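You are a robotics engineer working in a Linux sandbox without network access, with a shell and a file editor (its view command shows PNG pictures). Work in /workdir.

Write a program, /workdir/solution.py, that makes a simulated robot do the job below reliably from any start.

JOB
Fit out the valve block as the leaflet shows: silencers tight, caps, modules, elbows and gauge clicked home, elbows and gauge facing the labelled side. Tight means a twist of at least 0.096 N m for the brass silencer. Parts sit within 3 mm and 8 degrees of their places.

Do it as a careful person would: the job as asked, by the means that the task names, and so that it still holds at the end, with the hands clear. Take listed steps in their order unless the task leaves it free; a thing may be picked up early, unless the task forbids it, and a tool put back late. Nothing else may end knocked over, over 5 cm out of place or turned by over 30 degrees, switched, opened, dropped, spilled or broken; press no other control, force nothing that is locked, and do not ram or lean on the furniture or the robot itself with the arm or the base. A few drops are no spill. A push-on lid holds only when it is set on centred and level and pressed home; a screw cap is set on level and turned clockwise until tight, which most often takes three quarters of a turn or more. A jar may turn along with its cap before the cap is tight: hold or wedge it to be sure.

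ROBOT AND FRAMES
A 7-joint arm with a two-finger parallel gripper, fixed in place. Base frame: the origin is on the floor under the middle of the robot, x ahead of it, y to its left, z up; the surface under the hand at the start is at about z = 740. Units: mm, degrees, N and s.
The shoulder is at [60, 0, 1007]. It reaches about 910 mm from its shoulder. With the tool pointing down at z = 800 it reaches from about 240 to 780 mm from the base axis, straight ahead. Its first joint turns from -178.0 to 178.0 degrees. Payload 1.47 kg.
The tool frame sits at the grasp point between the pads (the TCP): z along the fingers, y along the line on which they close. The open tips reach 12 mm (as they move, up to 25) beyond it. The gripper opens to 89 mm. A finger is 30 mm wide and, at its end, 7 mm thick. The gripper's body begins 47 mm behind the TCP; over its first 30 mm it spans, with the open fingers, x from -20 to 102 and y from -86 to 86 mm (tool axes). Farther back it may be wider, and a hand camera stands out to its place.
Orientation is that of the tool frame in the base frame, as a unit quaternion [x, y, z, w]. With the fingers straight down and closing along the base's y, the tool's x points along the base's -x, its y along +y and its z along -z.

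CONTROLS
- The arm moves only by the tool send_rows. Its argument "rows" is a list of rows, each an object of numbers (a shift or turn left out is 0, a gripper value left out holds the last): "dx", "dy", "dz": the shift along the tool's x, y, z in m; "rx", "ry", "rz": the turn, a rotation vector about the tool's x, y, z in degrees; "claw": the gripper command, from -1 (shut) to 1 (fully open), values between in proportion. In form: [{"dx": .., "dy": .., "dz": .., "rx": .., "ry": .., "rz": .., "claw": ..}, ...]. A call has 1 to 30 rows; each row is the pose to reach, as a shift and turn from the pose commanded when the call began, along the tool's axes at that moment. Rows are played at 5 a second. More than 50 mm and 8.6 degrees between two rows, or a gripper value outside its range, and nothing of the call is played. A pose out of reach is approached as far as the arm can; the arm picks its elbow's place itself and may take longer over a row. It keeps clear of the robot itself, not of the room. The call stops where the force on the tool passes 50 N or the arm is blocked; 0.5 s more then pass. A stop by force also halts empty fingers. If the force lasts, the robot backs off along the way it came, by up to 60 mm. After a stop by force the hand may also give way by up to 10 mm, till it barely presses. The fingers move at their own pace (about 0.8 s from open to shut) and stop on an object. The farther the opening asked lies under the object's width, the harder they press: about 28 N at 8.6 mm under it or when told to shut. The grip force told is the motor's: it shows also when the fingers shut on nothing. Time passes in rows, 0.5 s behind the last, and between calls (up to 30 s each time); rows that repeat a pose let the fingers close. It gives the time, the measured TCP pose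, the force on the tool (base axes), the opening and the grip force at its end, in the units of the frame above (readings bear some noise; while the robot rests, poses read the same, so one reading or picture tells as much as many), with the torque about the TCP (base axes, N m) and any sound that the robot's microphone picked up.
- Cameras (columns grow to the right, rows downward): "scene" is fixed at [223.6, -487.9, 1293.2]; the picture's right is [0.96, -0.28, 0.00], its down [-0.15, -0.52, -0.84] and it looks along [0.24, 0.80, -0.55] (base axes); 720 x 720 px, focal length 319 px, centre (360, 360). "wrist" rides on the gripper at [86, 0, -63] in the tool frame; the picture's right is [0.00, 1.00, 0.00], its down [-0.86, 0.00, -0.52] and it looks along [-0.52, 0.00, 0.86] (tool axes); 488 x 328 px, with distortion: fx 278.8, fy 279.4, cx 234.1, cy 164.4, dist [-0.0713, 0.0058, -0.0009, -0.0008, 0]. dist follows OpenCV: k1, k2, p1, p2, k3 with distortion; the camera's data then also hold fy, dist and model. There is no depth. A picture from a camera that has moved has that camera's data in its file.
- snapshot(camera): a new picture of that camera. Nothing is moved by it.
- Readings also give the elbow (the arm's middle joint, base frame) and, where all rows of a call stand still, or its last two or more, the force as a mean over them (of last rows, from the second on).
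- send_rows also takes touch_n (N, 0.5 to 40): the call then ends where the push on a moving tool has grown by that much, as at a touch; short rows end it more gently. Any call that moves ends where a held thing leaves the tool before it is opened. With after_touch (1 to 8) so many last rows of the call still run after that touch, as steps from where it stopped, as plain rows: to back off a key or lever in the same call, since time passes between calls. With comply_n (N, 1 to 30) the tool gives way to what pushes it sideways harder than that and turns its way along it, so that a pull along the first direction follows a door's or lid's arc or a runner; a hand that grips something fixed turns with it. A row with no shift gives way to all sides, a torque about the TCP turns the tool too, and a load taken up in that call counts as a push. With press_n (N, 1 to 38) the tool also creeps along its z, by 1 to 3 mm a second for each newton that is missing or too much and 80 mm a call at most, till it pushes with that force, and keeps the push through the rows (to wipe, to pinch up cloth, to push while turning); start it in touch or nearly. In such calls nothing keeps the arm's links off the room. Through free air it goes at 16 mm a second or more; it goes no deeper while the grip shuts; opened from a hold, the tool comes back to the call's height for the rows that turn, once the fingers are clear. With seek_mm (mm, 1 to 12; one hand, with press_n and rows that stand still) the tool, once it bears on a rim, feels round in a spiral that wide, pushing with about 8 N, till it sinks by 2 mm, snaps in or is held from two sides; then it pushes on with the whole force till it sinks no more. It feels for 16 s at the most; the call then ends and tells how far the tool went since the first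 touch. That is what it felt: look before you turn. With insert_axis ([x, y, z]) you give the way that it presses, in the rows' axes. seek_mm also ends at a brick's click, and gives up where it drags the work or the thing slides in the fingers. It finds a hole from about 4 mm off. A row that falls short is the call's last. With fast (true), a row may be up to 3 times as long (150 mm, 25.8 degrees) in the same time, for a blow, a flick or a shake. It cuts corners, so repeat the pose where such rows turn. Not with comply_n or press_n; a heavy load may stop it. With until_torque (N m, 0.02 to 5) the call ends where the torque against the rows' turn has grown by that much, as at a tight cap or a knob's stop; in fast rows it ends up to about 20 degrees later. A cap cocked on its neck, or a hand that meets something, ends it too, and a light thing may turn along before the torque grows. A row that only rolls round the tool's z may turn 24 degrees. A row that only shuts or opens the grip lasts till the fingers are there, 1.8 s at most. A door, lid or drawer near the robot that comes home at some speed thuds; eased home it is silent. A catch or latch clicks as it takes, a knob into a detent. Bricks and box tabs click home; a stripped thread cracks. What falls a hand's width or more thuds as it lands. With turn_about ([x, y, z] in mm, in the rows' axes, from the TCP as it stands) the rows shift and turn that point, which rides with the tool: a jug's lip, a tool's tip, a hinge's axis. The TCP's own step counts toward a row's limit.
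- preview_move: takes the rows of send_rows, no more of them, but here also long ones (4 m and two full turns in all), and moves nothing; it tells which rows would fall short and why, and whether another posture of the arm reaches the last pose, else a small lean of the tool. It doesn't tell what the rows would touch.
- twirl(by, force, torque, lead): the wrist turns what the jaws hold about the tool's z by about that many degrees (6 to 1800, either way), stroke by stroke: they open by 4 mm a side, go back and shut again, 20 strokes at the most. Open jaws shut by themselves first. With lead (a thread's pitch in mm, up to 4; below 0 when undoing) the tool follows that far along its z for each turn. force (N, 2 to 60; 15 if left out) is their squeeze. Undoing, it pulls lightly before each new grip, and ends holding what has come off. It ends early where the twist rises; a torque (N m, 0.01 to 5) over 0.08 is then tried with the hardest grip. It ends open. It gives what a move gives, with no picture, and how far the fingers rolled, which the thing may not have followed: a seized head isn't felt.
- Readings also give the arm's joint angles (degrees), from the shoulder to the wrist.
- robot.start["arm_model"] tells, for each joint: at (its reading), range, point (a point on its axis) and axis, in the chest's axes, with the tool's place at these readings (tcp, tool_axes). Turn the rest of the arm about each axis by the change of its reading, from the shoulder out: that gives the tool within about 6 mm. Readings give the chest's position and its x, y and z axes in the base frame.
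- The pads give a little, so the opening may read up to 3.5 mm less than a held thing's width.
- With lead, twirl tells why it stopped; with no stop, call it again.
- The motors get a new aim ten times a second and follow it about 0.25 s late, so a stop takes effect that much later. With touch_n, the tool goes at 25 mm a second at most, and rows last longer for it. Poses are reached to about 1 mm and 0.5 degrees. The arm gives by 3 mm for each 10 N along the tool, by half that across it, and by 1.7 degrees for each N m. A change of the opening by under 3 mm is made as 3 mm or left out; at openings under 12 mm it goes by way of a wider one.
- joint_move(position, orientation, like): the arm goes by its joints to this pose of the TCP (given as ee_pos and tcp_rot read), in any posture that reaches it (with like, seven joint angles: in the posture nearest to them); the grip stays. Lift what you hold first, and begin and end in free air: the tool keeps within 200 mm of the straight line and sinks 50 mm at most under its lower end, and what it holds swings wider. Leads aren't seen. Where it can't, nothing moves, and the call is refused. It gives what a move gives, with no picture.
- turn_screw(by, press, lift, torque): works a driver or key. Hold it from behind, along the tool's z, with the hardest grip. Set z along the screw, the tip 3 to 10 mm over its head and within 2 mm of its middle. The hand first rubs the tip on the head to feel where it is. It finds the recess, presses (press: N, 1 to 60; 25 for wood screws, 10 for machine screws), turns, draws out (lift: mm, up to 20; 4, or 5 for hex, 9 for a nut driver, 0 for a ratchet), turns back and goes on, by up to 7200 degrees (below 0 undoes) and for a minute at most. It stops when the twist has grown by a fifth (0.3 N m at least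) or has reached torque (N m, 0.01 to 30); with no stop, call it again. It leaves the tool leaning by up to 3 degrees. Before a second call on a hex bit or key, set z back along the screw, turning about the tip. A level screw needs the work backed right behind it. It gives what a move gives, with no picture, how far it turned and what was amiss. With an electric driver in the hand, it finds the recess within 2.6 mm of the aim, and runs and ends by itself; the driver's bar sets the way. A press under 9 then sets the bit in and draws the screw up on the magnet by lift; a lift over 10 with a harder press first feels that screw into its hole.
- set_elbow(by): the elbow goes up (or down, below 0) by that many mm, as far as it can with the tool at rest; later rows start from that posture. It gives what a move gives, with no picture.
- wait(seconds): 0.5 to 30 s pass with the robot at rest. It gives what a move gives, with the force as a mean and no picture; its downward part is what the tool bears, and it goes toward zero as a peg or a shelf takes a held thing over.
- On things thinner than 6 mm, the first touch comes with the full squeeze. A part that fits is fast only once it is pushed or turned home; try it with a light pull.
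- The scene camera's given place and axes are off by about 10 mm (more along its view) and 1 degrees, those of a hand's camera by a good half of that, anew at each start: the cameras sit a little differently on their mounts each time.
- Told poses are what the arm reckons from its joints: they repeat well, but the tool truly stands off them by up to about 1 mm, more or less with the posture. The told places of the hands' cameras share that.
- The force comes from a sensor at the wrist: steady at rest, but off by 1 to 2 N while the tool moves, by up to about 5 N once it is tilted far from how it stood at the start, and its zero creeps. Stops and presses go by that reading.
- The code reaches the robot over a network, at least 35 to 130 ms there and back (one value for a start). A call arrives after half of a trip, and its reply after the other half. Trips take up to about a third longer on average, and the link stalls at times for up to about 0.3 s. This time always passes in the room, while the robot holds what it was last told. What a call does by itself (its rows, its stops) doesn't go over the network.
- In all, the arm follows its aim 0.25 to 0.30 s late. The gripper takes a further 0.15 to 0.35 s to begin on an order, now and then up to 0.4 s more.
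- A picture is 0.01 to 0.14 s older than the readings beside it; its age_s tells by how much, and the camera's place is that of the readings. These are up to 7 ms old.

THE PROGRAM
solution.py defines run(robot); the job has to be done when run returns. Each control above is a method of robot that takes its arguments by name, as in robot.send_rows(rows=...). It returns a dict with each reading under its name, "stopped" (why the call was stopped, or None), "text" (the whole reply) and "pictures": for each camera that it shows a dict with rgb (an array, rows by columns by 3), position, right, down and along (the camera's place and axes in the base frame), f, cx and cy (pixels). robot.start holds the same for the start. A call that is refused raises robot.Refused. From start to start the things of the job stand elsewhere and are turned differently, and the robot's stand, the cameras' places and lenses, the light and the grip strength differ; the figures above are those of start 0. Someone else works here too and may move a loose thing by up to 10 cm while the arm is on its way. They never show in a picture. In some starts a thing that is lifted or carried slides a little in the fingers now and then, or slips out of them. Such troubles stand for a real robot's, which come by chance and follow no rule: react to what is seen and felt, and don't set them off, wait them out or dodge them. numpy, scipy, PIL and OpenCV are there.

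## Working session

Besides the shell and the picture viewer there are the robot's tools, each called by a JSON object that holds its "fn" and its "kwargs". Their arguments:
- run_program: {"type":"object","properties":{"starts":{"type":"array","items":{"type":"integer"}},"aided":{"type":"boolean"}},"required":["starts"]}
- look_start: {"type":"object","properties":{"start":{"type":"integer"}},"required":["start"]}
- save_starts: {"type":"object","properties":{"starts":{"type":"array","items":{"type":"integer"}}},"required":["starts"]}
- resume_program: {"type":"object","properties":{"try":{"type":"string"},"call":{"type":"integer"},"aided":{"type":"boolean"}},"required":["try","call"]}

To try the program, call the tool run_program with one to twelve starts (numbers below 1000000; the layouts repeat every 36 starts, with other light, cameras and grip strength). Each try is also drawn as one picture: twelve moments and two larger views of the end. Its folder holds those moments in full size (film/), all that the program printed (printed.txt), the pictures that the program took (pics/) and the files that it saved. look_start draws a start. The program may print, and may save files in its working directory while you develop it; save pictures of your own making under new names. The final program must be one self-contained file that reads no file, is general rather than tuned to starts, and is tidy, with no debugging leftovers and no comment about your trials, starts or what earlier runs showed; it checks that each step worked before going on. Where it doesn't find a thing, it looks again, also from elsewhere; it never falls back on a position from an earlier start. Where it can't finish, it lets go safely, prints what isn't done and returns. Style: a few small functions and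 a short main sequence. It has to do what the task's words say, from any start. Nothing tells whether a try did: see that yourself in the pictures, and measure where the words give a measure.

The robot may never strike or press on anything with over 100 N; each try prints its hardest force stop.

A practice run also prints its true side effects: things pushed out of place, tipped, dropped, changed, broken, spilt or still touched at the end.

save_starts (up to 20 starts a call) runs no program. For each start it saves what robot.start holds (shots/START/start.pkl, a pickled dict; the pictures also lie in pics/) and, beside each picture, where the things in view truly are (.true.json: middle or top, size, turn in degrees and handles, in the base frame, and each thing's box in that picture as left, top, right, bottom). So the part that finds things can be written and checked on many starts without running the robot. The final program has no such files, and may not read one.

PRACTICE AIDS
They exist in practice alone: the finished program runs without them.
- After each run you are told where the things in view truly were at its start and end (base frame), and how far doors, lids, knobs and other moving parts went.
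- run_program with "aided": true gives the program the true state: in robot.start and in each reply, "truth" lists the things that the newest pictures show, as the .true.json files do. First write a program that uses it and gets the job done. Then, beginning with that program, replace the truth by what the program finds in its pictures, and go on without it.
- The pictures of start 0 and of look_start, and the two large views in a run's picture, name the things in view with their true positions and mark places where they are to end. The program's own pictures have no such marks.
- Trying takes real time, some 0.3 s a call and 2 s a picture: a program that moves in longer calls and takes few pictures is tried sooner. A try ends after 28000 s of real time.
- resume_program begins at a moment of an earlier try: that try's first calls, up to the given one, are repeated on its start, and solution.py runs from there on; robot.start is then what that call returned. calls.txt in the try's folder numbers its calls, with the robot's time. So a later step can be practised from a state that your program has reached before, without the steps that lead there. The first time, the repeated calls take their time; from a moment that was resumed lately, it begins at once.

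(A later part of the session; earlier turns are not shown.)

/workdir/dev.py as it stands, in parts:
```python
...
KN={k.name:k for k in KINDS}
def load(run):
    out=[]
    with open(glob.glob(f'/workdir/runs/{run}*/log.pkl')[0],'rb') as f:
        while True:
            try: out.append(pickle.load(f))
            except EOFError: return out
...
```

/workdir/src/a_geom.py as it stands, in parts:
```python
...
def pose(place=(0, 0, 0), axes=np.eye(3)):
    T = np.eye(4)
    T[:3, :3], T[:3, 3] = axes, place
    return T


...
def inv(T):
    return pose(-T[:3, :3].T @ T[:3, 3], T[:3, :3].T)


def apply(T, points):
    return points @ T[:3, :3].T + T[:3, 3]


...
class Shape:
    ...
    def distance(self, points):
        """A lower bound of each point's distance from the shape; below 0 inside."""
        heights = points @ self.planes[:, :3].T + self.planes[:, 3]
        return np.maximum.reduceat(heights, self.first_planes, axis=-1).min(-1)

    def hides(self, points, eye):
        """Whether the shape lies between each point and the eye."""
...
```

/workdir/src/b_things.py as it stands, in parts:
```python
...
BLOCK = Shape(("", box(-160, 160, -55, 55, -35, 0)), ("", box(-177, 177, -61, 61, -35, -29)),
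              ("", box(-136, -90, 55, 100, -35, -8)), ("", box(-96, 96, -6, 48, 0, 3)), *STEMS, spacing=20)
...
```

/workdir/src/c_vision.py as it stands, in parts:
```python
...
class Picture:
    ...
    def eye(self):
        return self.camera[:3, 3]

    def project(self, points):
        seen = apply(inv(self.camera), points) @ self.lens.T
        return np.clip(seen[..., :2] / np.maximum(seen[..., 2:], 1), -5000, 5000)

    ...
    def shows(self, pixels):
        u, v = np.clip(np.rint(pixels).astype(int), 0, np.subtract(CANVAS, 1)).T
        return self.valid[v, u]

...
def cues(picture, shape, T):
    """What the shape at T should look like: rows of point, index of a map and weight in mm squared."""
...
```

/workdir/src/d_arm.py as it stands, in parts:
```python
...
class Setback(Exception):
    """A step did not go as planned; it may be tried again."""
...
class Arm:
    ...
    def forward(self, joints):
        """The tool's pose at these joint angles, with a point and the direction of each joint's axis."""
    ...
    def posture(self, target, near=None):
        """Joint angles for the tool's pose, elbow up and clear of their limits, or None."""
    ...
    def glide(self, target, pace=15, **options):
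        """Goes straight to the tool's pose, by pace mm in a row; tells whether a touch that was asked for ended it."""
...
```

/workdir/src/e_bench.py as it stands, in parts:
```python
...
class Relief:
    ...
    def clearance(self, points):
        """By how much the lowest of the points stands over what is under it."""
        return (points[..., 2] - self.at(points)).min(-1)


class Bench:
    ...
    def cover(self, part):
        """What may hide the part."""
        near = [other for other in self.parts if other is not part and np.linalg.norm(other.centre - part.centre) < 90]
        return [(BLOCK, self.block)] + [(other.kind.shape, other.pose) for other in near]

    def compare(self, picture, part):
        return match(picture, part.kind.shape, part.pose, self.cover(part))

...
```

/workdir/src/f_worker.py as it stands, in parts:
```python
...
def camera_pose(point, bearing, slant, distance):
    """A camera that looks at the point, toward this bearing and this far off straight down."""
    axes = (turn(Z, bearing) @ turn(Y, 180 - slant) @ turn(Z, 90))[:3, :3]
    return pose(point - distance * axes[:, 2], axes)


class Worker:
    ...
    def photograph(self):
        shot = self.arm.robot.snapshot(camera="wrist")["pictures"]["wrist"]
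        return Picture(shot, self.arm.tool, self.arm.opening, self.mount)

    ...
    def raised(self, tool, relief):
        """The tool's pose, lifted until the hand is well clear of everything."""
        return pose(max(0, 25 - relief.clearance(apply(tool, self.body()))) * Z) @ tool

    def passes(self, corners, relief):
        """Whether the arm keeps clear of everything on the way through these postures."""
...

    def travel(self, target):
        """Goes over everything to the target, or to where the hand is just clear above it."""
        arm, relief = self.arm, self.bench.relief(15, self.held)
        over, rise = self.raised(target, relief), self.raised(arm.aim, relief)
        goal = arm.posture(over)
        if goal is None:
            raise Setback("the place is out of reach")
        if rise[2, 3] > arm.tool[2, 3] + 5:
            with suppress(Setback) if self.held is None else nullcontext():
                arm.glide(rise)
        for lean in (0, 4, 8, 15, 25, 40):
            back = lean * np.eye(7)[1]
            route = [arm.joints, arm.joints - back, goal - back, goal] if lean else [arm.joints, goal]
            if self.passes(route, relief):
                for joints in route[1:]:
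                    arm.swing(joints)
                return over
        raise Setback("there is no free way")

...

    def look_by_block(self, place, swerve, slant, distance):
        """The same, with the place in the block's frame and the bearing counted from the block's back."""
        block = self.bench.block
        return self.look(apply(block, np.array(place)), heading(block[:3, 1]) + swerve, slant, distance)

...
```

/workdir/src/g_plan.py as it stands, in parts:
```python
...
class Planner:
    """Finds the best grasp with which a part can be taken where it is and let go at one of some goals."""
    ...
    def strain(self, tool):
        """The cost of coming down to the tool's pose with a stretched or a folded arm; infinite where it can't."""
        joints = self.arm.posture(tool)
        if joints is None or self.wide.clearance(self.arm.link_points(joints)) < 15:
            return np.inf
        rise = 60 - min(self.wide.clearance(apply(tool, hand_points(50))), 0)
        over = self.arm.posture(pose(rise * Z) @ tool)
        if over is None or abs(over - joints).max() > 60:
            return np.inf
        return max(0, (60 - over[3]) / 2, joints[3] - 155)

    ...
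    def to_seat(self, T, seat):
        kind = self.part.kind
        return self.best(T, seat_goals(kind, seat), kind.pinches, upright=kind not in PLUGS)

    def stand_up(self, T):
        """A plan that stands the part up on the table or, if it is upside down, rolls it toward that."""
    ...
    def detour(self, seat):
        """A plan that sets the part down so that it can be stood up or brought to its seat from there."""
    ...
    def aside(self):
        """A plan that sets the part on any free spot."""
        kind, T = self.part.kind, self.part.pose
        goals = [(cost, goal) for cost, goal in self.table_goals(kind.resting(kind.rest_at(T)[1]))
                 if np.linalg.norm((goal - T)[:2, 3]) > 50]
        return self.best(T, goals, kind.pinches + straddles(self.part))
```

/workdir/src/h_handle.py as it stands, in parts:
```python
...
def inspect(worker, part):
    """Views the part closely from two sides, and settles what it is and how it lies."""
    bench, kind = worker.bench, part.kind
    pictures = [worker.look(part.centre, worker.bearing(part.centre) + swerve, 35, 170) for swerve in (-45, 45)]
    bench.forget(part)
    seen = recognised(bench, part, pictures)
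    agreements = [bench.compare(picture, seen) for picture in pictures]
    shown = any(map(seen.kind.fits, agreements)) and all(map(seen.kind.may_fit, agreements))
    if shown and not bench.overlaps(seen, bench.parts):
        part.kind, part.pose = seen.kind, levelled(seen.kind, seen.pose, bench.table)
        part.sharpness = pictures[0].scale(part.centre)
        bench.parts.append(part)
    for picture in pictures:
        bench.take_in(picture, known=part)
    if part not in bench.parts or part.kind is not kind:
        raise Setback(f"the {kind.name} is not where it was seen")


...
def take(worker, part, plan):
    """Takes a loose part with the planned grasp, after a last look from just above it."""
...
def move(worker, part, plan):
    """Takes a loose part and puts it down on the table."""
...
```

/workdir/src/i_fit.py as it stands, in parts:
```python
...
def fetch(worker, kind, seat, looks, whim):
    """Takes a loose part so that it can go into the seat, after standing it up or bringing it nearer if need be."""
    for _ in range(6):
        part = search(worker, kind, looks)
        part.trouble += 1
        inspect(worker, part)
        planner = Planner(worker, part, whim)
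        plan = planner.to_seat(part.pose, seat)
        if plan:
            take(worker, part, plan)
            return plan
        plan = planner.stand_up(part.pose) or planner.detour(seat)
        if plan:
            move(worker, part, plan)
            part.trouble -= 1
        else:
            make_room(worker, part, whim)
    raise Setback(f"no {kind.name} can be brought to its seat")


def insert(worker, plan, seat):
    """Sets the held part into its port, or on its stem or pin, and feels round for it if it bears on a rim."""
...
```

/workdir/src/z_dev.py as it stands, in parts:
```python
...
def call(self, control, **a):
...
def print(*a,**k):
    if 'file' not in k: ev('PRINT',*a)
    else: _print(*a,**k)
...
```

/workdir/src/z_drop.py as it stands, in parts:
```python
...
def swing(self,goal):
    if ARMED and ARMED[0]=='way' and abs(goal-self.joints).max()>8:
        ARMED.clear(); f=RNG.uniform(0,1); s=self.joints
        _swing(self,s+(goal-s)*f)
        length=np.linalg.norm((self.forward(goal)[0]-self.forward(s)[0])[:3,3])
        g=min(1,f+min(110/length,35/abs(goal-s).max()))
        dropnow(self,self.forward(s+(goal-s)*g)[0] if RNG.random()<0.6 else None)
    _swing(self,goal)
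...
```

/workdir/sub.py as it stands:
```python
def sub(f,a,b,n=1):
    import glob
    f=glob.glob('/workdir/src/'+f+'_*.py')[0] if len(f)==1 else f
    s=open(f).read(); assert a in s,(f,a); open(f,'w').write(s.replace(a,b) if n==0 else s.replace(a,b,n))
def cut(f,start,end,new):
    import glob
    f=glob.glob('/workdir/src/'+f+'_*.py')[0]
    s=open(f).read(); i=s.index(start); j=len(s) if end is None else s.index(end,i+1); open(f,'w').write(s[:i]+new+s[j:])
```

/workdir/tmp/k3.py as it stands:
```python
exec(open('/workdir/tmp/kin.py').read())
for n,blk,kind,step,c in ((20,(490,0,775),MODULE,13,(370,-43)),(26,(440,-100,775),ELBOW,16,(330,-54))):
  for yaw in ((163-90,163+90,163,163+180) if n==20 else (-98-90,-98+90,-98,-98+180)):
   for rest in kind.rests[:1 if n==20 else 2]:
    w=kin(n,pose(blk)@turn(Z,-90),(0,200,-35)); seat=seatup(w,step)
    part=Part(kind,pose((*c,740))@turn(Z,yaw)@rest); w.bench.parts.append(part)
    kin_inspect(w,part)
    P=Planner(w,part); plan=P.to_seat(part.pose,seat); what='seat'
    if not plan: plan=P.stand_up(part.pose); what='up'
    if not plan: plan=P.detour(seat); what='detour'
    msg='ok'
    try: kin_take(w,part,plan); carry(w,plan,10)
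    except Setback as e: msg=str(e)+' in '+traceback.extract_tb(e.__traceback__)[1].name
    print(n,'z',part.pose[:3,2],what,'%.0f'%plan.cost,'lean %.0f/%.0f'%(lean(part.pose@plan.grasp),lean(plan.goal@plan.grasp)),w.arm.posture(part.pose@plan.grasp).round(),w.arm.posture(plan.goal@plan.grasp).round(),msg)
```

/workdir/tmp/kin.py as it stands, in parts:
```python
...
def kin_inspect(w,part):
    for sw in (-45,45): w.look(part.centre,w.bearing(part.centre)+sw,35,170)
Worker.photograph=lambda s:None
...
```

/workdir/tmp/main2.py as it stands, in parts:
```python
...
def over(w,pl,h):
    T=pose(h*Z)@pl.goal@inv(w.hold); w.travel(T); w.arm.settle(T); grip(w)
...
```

View /workdir/tmp/a.png

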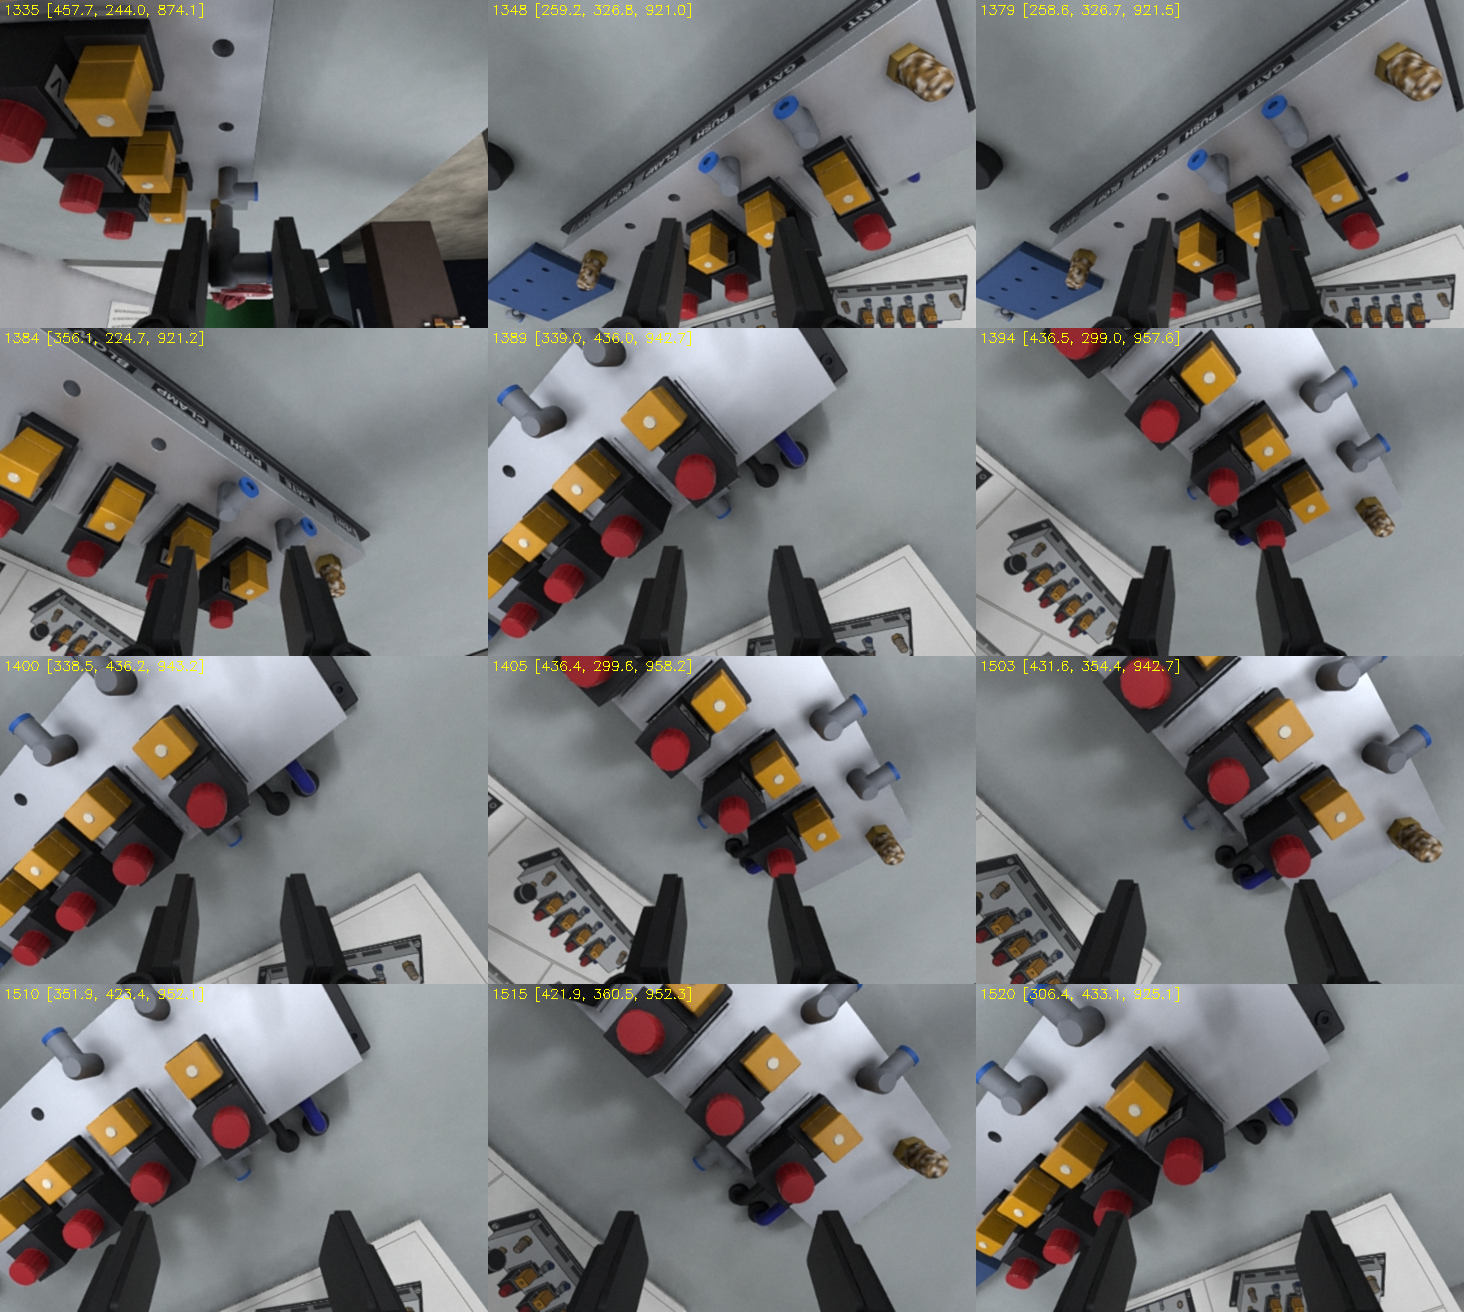

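```bash
cd /workdir && cp solution.py tmp/sol_021.py && cat src/c_vision.py
```

```text
# ---------------------------------------------------------------- pictures

COLOURS = ("", "red", "gold", "black", "blue", "grey", "white")
COLOUR_WEIGHTS = np.array([0, 1, 1, 1, 4, 0.4, 0.5])
SLOPES = 8
CANVAS = (540, 360)


def ramp(value, zero, one):
    return np.clip((value - zero) / (one - zero), 0, 1)


def opened(mask, size):
    return cv2.morphologyEx(mask, cv2.MORPH_OPEN, np.ones((size, size)))


def closed(mask, size):
    return cv2.morphologyEx(mask, cv2.MORPH_CLOSE, np.ones((size, size)))


def colour_maps(light):
    """How well each pixel shows each of COLOURS; light is 1 on the bare table."""
    r, g, b = light.transpose(2, 0, 1)
    redder, yellower, bluer = (r - g) / (r + g + 0.2), (g - b) / (g + b + 0.2), (b - r) / (b + r + 0.2)
    blue = ramp(bluer, 0.1, 0.24)
    gold = ramp(np.minimum(1.6 * yellower, -bluer), 0.07, 0.2)
    grey = ramp(bluer, 0.005, 0.04) * ramp(bluer, 0.26, 0.18) * ramp(light.max(2), 0.35, 0.5)
    return [0 * r, ramp(redder - np.maximum(yellower, 0) / 2, 0.12, 0.3), gold,
            ramp(light.max(2), 0.6, 0.44) * (1 - gold), blue, grey, ramp(light.min(2), 0.42, 0.6)]


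def edge_maps(tone):
    """How well each pixel shows an edge whose normal has each of SLOPES directions."""
    du, dv = (cv2.Sobel(tone, cv2.CV_32F, *order, scale=1 / 8) for order in ((1, 0), (0, 1)))
    uu, uv, vv = (du * du).sum(2), (du * dv).sum(2), (dv * dv).sum(2)
    maps = []
    for angle in np.arange(SLOPES) * 2 * np.pi / SLOPES:
        excess = np.sqrt(np.maximum((uu - vv) * float(np.cos(angle)) + 2 * uv * float(np.sin(angle)), 0))
        maps.append(excess / (excess + 0.03))
    return maps


class Picture:
    """A picture of the wrist camera, without distortion, with maps of its colours and edges."""

    def __init__(self, shot, tool, opening, mount):
        self.told = pose(shot["position"], np.transpose([shot["right"], shot["down"], shot["along"]]))
        self.tool, self.camera = tool, self.told @ mount
        lens = np.array([[shot["f"], 0, shot["cx"]], [0, shot["fy"], shot["cy"]], [0, 0, 1]])
        self.lens = lens + [[0, 0, 20], [0, 0, 14], [0, 0, 0]]
        u, v = cv2.initUndistortRectifyMap(lens, np.array(shot["dist"], float), None, self.lens, CANVAS, cv2.CV_32F)
        self.rgb = cv2.remap(shot["rgb"], u, v, cv2.INTER_CUBIC, borderMode=cv2.BORDER_REPLICATE)
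        rows, columns = shot["rgb"].shape[:2]
        boxes = [apply(tool, points) for points in finger_boxes(opening)]
        fingers = self.mask(boxes[:4] + [np.vstack(boxes[side::2]) for side in (4, 5)], 3)
        self.valid = (u > 1) & (v > 1) & (u < columns - 2) & (v < rows - 2) & ~fingers
        self.valid[[0, -1]] = self.valid[:, [0, -1]] = False
        light = cv2.GaussianBlur(self.rgb.astype(np.float32), (0, 0), 0.7)
        light /= self._white(light[self.valid][::7])
        self.tone = np.sqrt(light + 0.06)
        self.maps = np.dstack(colour_maps(light) + edge_maps(self.tone))
        self.maps[~self.valid] = 0.45

    @staticmethod
    def _white(pixels):
        """The colour of the table: the usual one among the pixels without much colour."""
        plain = (np.ptp(pixels, axis=1) < 0.25 * pixels.max(1)) & (pixels.max(1) > 55)
        return np.median(pixels[plain] if plain.any() else pixels, axis=0)

    @property
    def eye(self):
        return self.camera[:3, 3]

    def project(self, points):
        seen = apply(inv(self.camera), points) @ self.lens.T
        return np.clip(seen[..., :2] / np.maximum(seen[..., 2:], 1), -5000, 5000)

    def onto(self, pixel, height):
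        """The point at this height that the pixel shows."""
        ray = self.camera[:3, :3] @ np.linalg.solve(self.lens, np.r_[pixel, 1])
        return self.eye + ray * (height - self.eye[2]) / min(ray[2], -1e-3)

    def scale(self, point):
        """Pixels per mm at the point."""
        return self.lens[0, 0] / max(apply(inv(self.camera), point)[2], 1)

    def shows(self, pixels):
        u, v = np.clip(np.rint(pixels).astype(int), 0, np.subtract(CANVAS, 1)).T
        return self.valid[v, u]

    def mask(self, solids, margin):
        """The pixels that these convex solids cover."""
        covered = np.zeros(CANVAS[::-1], np.uint8)
        for points in solids:
            if apply(inv(self.camera), points)[:, 2].max() > 0:
                cv2.fillConvexPoly(covered, cv2.convexHull(np.rint(self.project(points)).astype(np.int32)), 1)
        return cv2.dilate(covered, np.ones((2 * margin + 1,) * 2)) > 0

    def plan_view(self, image, frame, size):
        """The image as it lies on a plane, of which frame takes a cell (column, row, 0) to the base frame."""
        warp = self.lens @ (inv(self.camera) @ frame)[:3, [0, 1, 3]]
        return cv2.warpPerspective(image, warp, (size, size), flags=cv2.INTER_LINEAR | cv2.WARP_INVERSE_MAP)


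# ---------------------------------------------------------------- shapes in pictures

def cues(picture, shape, T):
    """What the shape at T should look like: rows of point, index of a map and weight in mm squared."""
    eye = apply(inv(T), picture.eye)
    spots, colours, facing = shape.seen_faces(eye)
    points, stretch = shape.seen_edges(eye)
    along = picture.project(apply(T, points + stretch)) - picture.project(apply(T, points))
    slope = np.rint(np.arctan2(along[:, 0], -along[:, 1]) / np.pi * SLOPES).astype(int) % SLOPES
    index = np.array([COLOURS.index(colour) for colour in colours], int)
    length = np.linalg.norm(along, axis=1) / picture.scale(apply(T, shape.centre))
    return (apply(T, np.vstack([spots, points])), np.r_[index, len(COLOURS) + slope],
            np.r_[facing * COLOUR_WEIGHTS[index] * shape.spot_area, 8 * length])


@dataclass
class Match:
    """How a shape at a pose agrees with a picture."""
    evidence: float             # grows with all that agrees, shrinks with all that doesn't
    colour: float               # these three are shares, from 0 to 1
    outline: float
    visible: float


def match(picture, shape, T, cover=()):
    """Compares the shape at T with the picture, where none of the covering (shape, pose) pairs hides it."""
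    points, index, weights = cues(picture, shape, T)
    pixels = picture.project(points)
    seen = picture.shows(pixels)
    for other, place in cover:
        seen &= ~other.hides(apply(inv(place), points), apply(inv(place), picture.eye))
    u, v = np.rint(pixels[seen]).astype(int).T
    values, edge, used = picture.maps[v, u, index[seen]], index[seen] >= len(COLOURS), weights[seen]
    colour, outline = ((values * used)[part].sum() / (used[part].sum() + 1e-6) for part in (~edge, edge))
    return Match((values - 0.45) @ used, colour, outline, used.sum() / (weights.sum() + 1e-6))


def slid(picture, shape, T, reach, steps_each_way=7):
    """The best level shift of T within reach (mm), as evidence and pose."""
    points, index, weights = cues(picture, shape, T)
    middle = apply(T, shape.centre)
    span = int(reach * picture.scale(middle)) + 1
    steps = np.arange(-span, span + 1, max(1, span // steps_each_way))
    du, dv = (shifts.reshape(-1, 1) for shifts in np.meshgrid(steps, steps))
    u, v = np.rint(picture.project(points)).astype(int).T
    values = picture.maps[np.clip(v + dv, 0, CANVAS[1] - 1), np.clip(u + du, 0, CANVAS[0] - 1), index]
    evidence = (values - 0.45) @ weights
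    best = evidence.argmax()
    moved = picture.onto(picture.project(middle) + (du[best, 0], dv[best, 0]), middle[2])
    return evidence[best], pose(moved - middle) @ T


def edge_pairs(picture, shape, T, reach):
    """Pairs the shape's edges with the picture's, within reach (pixels): points, pixels, normals, weights."""
    points, stretch = shape.seen_edges(apply(inv(T), picture.eye))
    pixels = picture.project(apply(T, points))
    along = picture.project(apply(T, points + stretch)) - pixels
    normals = unit(along) @ [[0, 1], [-1, 0]]
    steps = np.arange(-reach - 0.5, reach + 0.6, 0.25)
    lines = np.float32(np.vstack([pixels[:, None] + normals[:, None] * steps[:, None], np.zeros((1, len(steps), 2))]))
    tones = cv2.remap(picture.tone, lines[..., 0], lines[..., 1], cv2.INTER_CUBIC)[:-1]
    contrast, steps = np.linalg.norm(tones[:, 4:] - tones[:, :-4], axis=2), steps[2:-2]
    best = (contrast * np.exp(-(steps / reach) ** 2)).argmax(1)
    peak = contrast[np.arange(len(best)), best]
    found = pixels + normals * steps[best, None]
    good = (peak > 0.02) & (best > 0) & (best < len(steps) - 1) & picture.shows(found) & picture.shows(pixels)
    weights = np.linalg.norm(along, axis=1) * np.minimum(peak / 0.1, 1)
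    return points[good], found[good], normals[good], weights[good]


def misses(picture, T, pairs):
    """By how many pixels each paired edge point of a shape at T misses its edge."""
    points, pixels, normals, _ = pairs
    return ((picture.project(apply(T, points)) - pixels) * normals).sum(1)


def solve(errors, start, spread, weights, softness):
    """The parameters, known to about spread around 0, that make the errors small; outliers count little."""
    x = np.array(start, float)
    for _ in range(3):
        now = errors(x)
        slopes = np.array([errors(x + 0.01 * step) - now for step in np.eye(len(x))]).T / 0.01
        trust = slopes.T * weights / (1 + (now / softness) ** 2) / 4
        x -= np.linalg.solve(trust @ slopes + np.diag(spread ** -2.0), trust @ now + x / spread ** 2)
    return x


LEVEL = np.array([20, 20, 0.01, 0.01, 0.01, 20])
FREE = np.array([20, 20, 3, 3, 3, 20])


def fitted(pictures, shape, T, spread=LEVEL, reaches=(4, 3, 2, 2)):
    """T, moved so that the shape's edges lie on the pictures' edges; spread tells how free each axis is."""
    moved, x = partial(nudged_about, T, shape.centre), np.zeros(6)
    for reach in reaches:
        pairs = [edge_pairs(picture, shape, moved(x), reach) for picture in pictures]
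        x = solve(lambda x: np.concatenate([misses(p, moved(x), q) for p, q in zip(pictures, pairs)]),
                  x, spread, np.concatenate([q[3] for q in pairs]), reach / 4)
    return moved(x)


def guesses(picture, kind, point, pixel, ground, count=3):
    """The likeliest poses of a part of this kind that has this point of it near the pixel."""
    found = []
    for number, (up, rest) in enumerate(zip(kind.ups, kind.rests)):
        full_turn = 360 // kind.symmetry if abs(up[2]) == 1 else 360
        for yaw in range(0, full_turn, 12):
            T = turn(Z, yaw) @ rest
            spot = apply(T, point)
            T = pose(picture.onto(pixel, ground + spot[2]) - spot) @ T
            evidence, T = slid(picture, kind.shape, T, 0.45 * kind.shape.radius)
            found.append((evidence * (0.85 if number else 1), T, number, yaw))
    found.sort(key=lambda guess: -guess[0])
    chosen = []
    for guess in found:
        if all(guess[2] != other[2] or 30 < abs(guess[3] - other[3]) < 330 for other in chosen):
            chosen.append(guess)
    return [guess[1] for guess in chosen[:count]]


def leanings(pictures, shape, poses, count=4):
    """The likeliest poses of a shape that lies about so, but higher or propped up on one side."""
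    tilts = [np.zeros(3)] + [angle * turn(Z, yaw)[:3, 0] for angle in (14, 28) for yaw in range(0, 360, 45)]
    found = []
    for T, tilt in itertools.product(poses, tilts):
        T = nudged_about(T, shape.centre, np.r_[0, 0, 3, tilt])
        evidence, places = zip(*(slid(picture, shape, T, 9) for picture in pictures))
        sights = [unit(apply(place, shape.centre) - picture.eye) for picture, place in zip(pictures, places)]
        across = [np.eye(3) - np.outer(sight, sight) for sight in sights]
        eyes = np.concatenate([plane @ picture.eye for plane, picture in zip(across, pictures)])
        crossing = np.linalg.lstsq(np.vstack(across), eyes, rcond=None)[0]
        found.append((sum(evidence), pose(crossing - apply(T, shape.centre)) @ T))
    return [T for _, T in sorted(found, key=lambda guess: -guess[0])[:count]]


def edge_field(shape, yaw, cell, half):
    """The shape's level edges as seen from above, as cosine and sine of twice their normals' angles."""
    points, stretch = shape.seen_edges(1e5 * Z)
    points, stretch = points[points[:, 2] < 1], stretch[points[:, 2] < 1]
    columns, rows = (np.rint(apply(turn(Z, yaw), points)[:, :2] / cell).astype(int) + half).T
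    angles = 2 * (np.arctan2(stretch[:, 0], -stretch[:, 1]) + np.radians(yaw))
    field = np.zeros((2 * half + 1, 2 * half + 1, 2), np.float32)
    np.add.at(field, (rows, columns), np.c_[np.cos(angles), np.sin(angles)] * np.linalg.norm(stretch, axis=1)[:, None])
    return field


def block_peak(picture, height):
    """Where the block's top, were it at this height, agrees best with the picture: agreement and pose."""
    cell, size, half = 2, 450, 88
    frame = pose(picture.onto(picture.lens[:2, 2], height) - (cell * size / 2, cell * size / 2, 0), cell * np.eye(3))
    angles = np.arange(SLOPES) * 2 * np.pi / SLOPES
    field = np.dstack(edge_maps(picture.plan_view(picture.tone, frame, size))) @ np.c_[np.cos(angles), np.sin(angles)]
    field[picture.plan_view(np.float32(picture.valid), frame, size) < 0.99] = 0
    field = cv2.GaussianBlur(np.float32(field), (0, 0), 0.8)
    peaks = []
    for yaw in np.arange(-180, 30, 1.5):
        pattern = edge_field(BLOCK_TOP, yaw, cell, half) + 5 * edge_field(PORT_RIMS, yaw, cell, half)
        _, value, _, where = cv2.minMaxLoc(cv2.matchTemplate(field, pattern, cv2.TM_CCORR))
        peaks.append((value, pose(apply(frame, np.r_[np.add(where, half), 0])) @ turn(Z, yaw)))
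    return max(peaks, key=lambda peak: peak[0])


def sighting(picture, guess):
    """The picture, the block's pose in it and its paired edges; None where its ports don't show near the guess."""
    T = fitted([picture], BLOCK_TOP, guess, np.array([20, 20, 10, 2, 2, 5]), (5, 4, 3, 2, 2))
    ports = match(picture, PORT_RIMS, T)
    return (picture, T, edge_pairs(picture, BLOCK_TOP, T, 2)) if ports.outline > 0.66 and ports.visible > 0.4 else None


def spot_block(picture):
    """Searches the whole picture for the block."""
    peaks = [block_peak(picture, TABLE + BLOCK_HEIGHT + error) for error in (-20, -10, 0, 10, 20)]
    return sighting(picture, max(peaks, key=lambda peak: peak[0])[1])


def calibrated(sightings):
    """The camera's mount and the block's pose that explain all sightings."""
    pictures, poses, pairs = zip(*sightings)
    level = pose((*poses[0][:2, 3], TABLE + BLOCK_HEIGHT)) @ turn(Z, heading(poses[0][:3, 0]))

    def errors(x):
        for picture in pictures:
            picture.camera = picture.told @ nudged(np.eye(4), x[:6])
        return np.concatenate([misses(p, nudged(level, x[6:]), q) for p, q in zip(pictures, pairs)])

    x, spread = np.zeros(12), np.array([4, 4, 8, 0.4, 0.4, 0.4, 50, 50, 1, 0.01, 0.01, 5])
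    for softness in (20, 3, 0.7):
        x = solve(errors, x, spread, np.concatenate([q[3] for q in pairs]), softness)
    return nudged(np.eye(4), x[:6]), nudged(level, x[6:])


def spot_leaflet(picture, block):
    """The leaflet's pose behind the block, or None where it doesn't show."""
    tried = [block @ pose((x, y, -BLOCK_HEIGHT)) @ turn(Z, yaw)
             for x in (-120, -40, 40, 120) for y in (190, 260) for yaw in np.arange(-21, 22, 1.5)]
    found = sorted((slid(picture, LEAFLET, T, 45, 15) for T in tried), key=lambda guess: -guess[0])
    T = max((fitted([picture], LEAFLET, T) for _, T in found[:12]), key=lambda T: match(picture, LEAFLET, T).evidence)
    return T if match(picture, LEAFLET, T).outline > 0.55 else None


def paper_step(picture, leaflet):
    """How much brighter it is just inside the leaflet's foot and sides than just outside them."""
    rim = np.vstack([grid(np.linspace(-200, 200, 40), [0], [0]), grid((-210, 210), [0], np.linspace(10, 200, 20))])
    inward = np.repeat([Z, X, -X], (40, 20, 20), axis=0)
    inside, outside = (picture.project(apply(leaflet @ SLOPE, rim + by * inward)) for by in (3.5, -3.5))
    shown = picture.shows(inside) & picture.shows(outside)
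    inner, outer = (picture.tone[tuple(np.rint(pixels[shown]).astype(int).T[::-1])].mean(1) for pixels in (inside, outside))
    return np.clip(inner - outer, -0.08, 0.08).sum()


def refitted_leaflet(pictures, guess):
    """The leaflet's pose by the paper's own edge, not by the frame that is printed on it."""
    tried = [fitted(pictures, LEAFLET, guess @ pose((x, y, 0))) for x in range(-18, 19, 6) for y in range(-18, 19, 6)]
    steps = np.array([sum(paper_step(picture, T) for picture in pictures) for T in tried])
    return max(itertools.compress(tried, steps >= steps.max() - 0.2 * abs(steps.max())),
               key=lambda T: sum(match(picture, LEAFLET, T).evidence for picture in pictures))
```

```bash
cd /workdir && cat > tmp/e22.py <<'E'
from sub import *
sub('c','''def match(picture, shape, T, cover=()):
    """Compares the shape at T with the picture, where none of the covering (shape, pose) pairs hides it."""
    points, index, weights = cues(picture, shape, T)
    pixels = picture.project(points)
    seen = picture.shows(pixels)
    for other, place in cover:
        seen &= ~other.hides(apply(inv(place), points), apply(inv(place), picture.eye))
''','''def hidden(points, eye, cover):
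    """Which of the points are hidden from the eye by one of the covering (shape, pose) pairs."""
    return np.any([shape.hides(apply(inv(T), points), apply(inv(T), eye)) for shape, T in cover], axis=0)


def match(picture, shape, T, cover=()):
    """Compares the shape at T with the picture, where nothing covers it."""
    points, index, weights = cues(picture, shape, T)
    pixels = picture.project(points)
    seen = picture.shows(pixels) & ~hidden(points, picture.eye, cover)
''')
sub('e','''    def compare(self, picture, part):''','''    def hidden_share(self, part, eye):
        points = part.kind.shape.faces[:, 0]
        return hidden(apply(part.pose, points[::len(points) // 24]), eye, self.cover(part)).mean()

    def compare(self, picture, part):''')
cut('f','''    def travel(self, target):''','''    def look_by_block''','''    def routes(self, goal):
        """Ways to a posture, as lists of postures: straight, then with the arm leant back or the hand lifted ever more."""
        arm, ends = self.arm, (self.arm.joints, goal)
        yield ends
        for back, lift in ((4, 25), (8, 50), (15, 100), (25, 160), (40, 240)):
            yield [arm.joints, *(joints - back * np.eye(7)[1] for joints in ends), goal]
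            lifted = [arm.posture(pose(lift * Z) @ arm.forward(joints)[0], joints) for joints in ends]
            yield [joints for joints in (arm.joints, *lifted, goal) if joints is not None]

    def travel(self, target):
        """Goes over everything to the target, or to where the hand is just clear above it."""
        arm, relief = self.arm, self.bench.relief(15, self.held)
        goal, rise = arm.posture(self.raised(target, relief)), self.raised(arm.aim, relief)
        if goal is None:
            raise Setback("the place is out of reach")
        if rise[2, 3] > arm.tool[2, 3] + 5:
            with suppress(Setback) if self.held is None else nullcontext():
                arm.glide(rise)
        route = next((route for route in self.routes(goal) if self.passes(route, relief)), None)
        if route is None:
            raise Setback("there is no free way")
        for joints in route[1:]:
            arm.swing(joints)

    def viewpoints(self, point, bearing, slant, distance, subject):
        """Free and reachable poses of the tool; first those that come nearest to this view and leave the subject in sight."""
        relief, body, views = self.bench.relief(15, self.held), self.body(), []
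        for swerve, tip, farther in itertools.product(range(-180, 180, 20), range(-60, 61, 10), (0, 40, 80, 140)):
            if -25 <= slant + tip <= 60:
                camera = camera_pose(point, bearing + swerve, slant + tip, distance + farther)
                lost = self.bench.hidden_share(subject, camera[:3, 3]) if subject else 0
                views.append((abs(swerve) / 2 + abs(tip) + farther / 2.5 + 150 * lost, camera))
        for _, camera in sorted(views, key=lambda view: view[0]):
            tool = camera @ inv(self.told_camera @ self.mount)
            if relief.clearance(apply(tool, body)) > 25 and self.arm.posture(tool) is not None:
                yield tool

    def look(self, point, bearing, slant, distance, subject=None):
        """Takes a picture of the point, from as near as can be to this view."""
        for tool in itertools.islice(self.viewpoints(point, bearing, slant, distance, subject), 0, 12, 3):
            try:
                self.travel(tool)
            except Setback:
                continue
            self.arm.call("wait", seconds=0.5)
            return self.photograph()
        raise Setback("no view of the place can be had")

''')
sub('h','+ swerve, 35, 170) for','+ swerve, 35, 170, part) for')
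sub('g','''        if over is None or abs(over - joints).max() > 60:
''','''        if over is None or abs(over - joints).max() > 60 or max(over[3], joints[3]) > self.arm.limits[1, 3] - 2:
''')
sub('i','''        planner = Planner(worker, part, whim)
        plan = planner.to_seat(part.pose, seat)
        if plan:
            take(worker, part, plan)
            return plan
        plan = planner.stand_up(part.pose) or planner.detour(seat)
        if plan:
            move(worker, part, plan)
            part.trouble -= 1
''','''        planner = Planner(worker, part, whim)
        plan = planner.aside() if part.trouble % 3 == 0 else None       # it may go better from elsewhere
        if not plan and (plan := planner.to_seat(part.pose, seat)):
            take(worker, part, plan)
            return plan
        plan = plan or planner.stand_up(part.pose) or planner.detour(seat)
        if plan:
            move(worker, part, plan)
            part.trouble = 0
''')
E
python -c "import sys; sys.path.insert(0,'.'); exec(open('tmp/e22.py').read())" && sed -i 's/+sw,35,170)/+sw,35,170,part)/' tmp/kin.py && (time python tmp/k3.py) 2>&1 &
cd /workdir && cat > tmp/k5.py <<'E'
exec(open('/workdir/dev.py').read())
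L=pickle.load(open('tmp/layouts.pkl','rb'))
rows=[]
for s,r in L.items():
    for q in r['parts']:
        k=KN[q[0]]; P=apply(inv(r['block'])@q[1],k.shape.corners); P[:,2]=-32
        Lf=apply(inv(r['leaflet'])@q[1],k.shape.corners)
        c=apply(q[1],k.shape.centre)
        rows.append((BLOCK.distance(P).min(),s,q[0],apply(inv(r['block']),c)[:2].round(),np.hypot(c[0]-60,c[1]),(-Lf[:,1].max() if abs(Lf[:,0]).min()<210 else 999)))
for r in sorted(rows)[:14]: print('%.0f'%r[0],r[1:4])
print('radius',np.sort([r[4] for r in rows])[:25].round(),np.sort([r[4] for r in rows])[-15:].round())
print('leaflet',np.sort([r[5] for r in rows])[:20].round())
xy=np.array([r[3] for r in rows]); print(xy.min(0),xy.max(0))
E
python tmp/k5.py; wait
```

```text
-3 (1, 'silencer', array([191.,  10.]))
-3 (6, 'silencer', array([-138.,  -30.]))
-3 (7, 'silencer', array([-138.,  -30.]))
-3 (12, 'silencer', array([-138.,  -30.]))
-3 (13, 'elbow', array([88., 77.]))
-3 (14, 'silencer', array([-138.,  -30.]))
-1 (7, 'elbow', array([177., -79.]))
-1 (5, 'elbow', array([76., 73.]))
0 (8, 'elbow', array([122., -80.]))
1 (7, 'silencer', array([ 65., -71.]))
2 (13, 'module', array([-75., 108.]))
3 (1, 'gauge', array([145., -94.]))
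3 (1, 'cap', array([-72., -73.]))
3 (10, 'cap', array([  1., -76.]))
radius [167. 179. 204. 226. 230. 233. 237. 240. 245. 251. 251. 252. 256. 258. 273. 273. 274. 274. 283. 284. 292. 293. 294. 296. 296.] [754. 774. 780. 780. 781. 787. 787. 798. 808. 808. 808. 811. 824. 828. 863.]
leaflet [20. 28. 30. 31. 39. 42. 44. 46. 48. 50. 50. 54. 54. 54. 55. 55. 56. 57. 58. 58.]
[-532. -226.] [495. 220.]
20 z [-0.29 -0.96  0.  ] up 39 lean 60/30 [ -44.   21.   -0.  143.   56.   69. -164.] [-26.  19.  -0. 127. -15.  62. -16.] ok
20 z [0.29 0.96 0.  ] up 38 lean 30/60 [  9.   6.   0. 149. -38.  47. -32.] [ -3.  25.   0. 135. -54.  71. 161.] ok
20 z [ 0.96 -0.29  0.  ] up 27 lean 15/60 [ -9.   6.  -0. 146.   3.  43.   5.] [ -3.  24.   0. 136. -55.  70. 161.] ok
20 z [-0.96  0.29  0.  ] detour 57 lean 5/5 [ -8.  -2.  -0. 157.   2.  30.   7.] [-34.   1.   0. 155. -12.  24. -83.] ok
26 z [-0.99  0.14  0.  ] detour 52 lean 0/0 [-11. -12.   0. 170.   0.  22.  -3.] [ -50.    2.    0.  154.    0.   24. -110.] ok
26 z [ 0.99 -0.14  0.  ] detour 48 lean 0/0 [-11.  -8.   0. 166.   0.  22.  -3.] [-50.   2.   0. 154.   0.  24.  70.] ok
26 z [ 0.99 -0.14  0.  ] detour 48 lean 0/0 [-11.  -8.   0. 166.   0.  22.  -3.] [-50.   2.   0. 154.   0.  24.  70.] ok
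26 z [-0.99  0.14  0.  ] detour 52 lean 0/0 [-11. -12.   0. 170.   0.  22.  -3.] [ -50.    2.    0.  154.    0.   24. -110.] ok
26 z [-0.14 -0.99  0.  ] seat 35 lean 55/35 [ -46.   18.   -0.  143.   44.   68. -164.] [-39.  13.   0. 131.  30.  63.  31.] ok
26 z [0.14 0.99 0.  ] detour 50 lean 0/0 [ -9. -10.   0. 168.   0.  22.  89.] [ -50.    2.    0.  154.    0.   24. -110.] ok
26 z [0.14 0.99 0.  ] detour 50 lean 0/0 [ -9. -10.   0. 168.   0.  22. -91.] [-50.   2.   0. 154.   0.  24.  70.] ok
26 z [-0.14 -0.99  0.  ] seat 35 lean 55/35 [ -46.   18.   -0.  143.   44.   68. -164.] [ -2.  -1.   0. 152. -56.  44. -45.] ok

real	1m59.471s
user	1m58.238s
sys	0m0.613s
```

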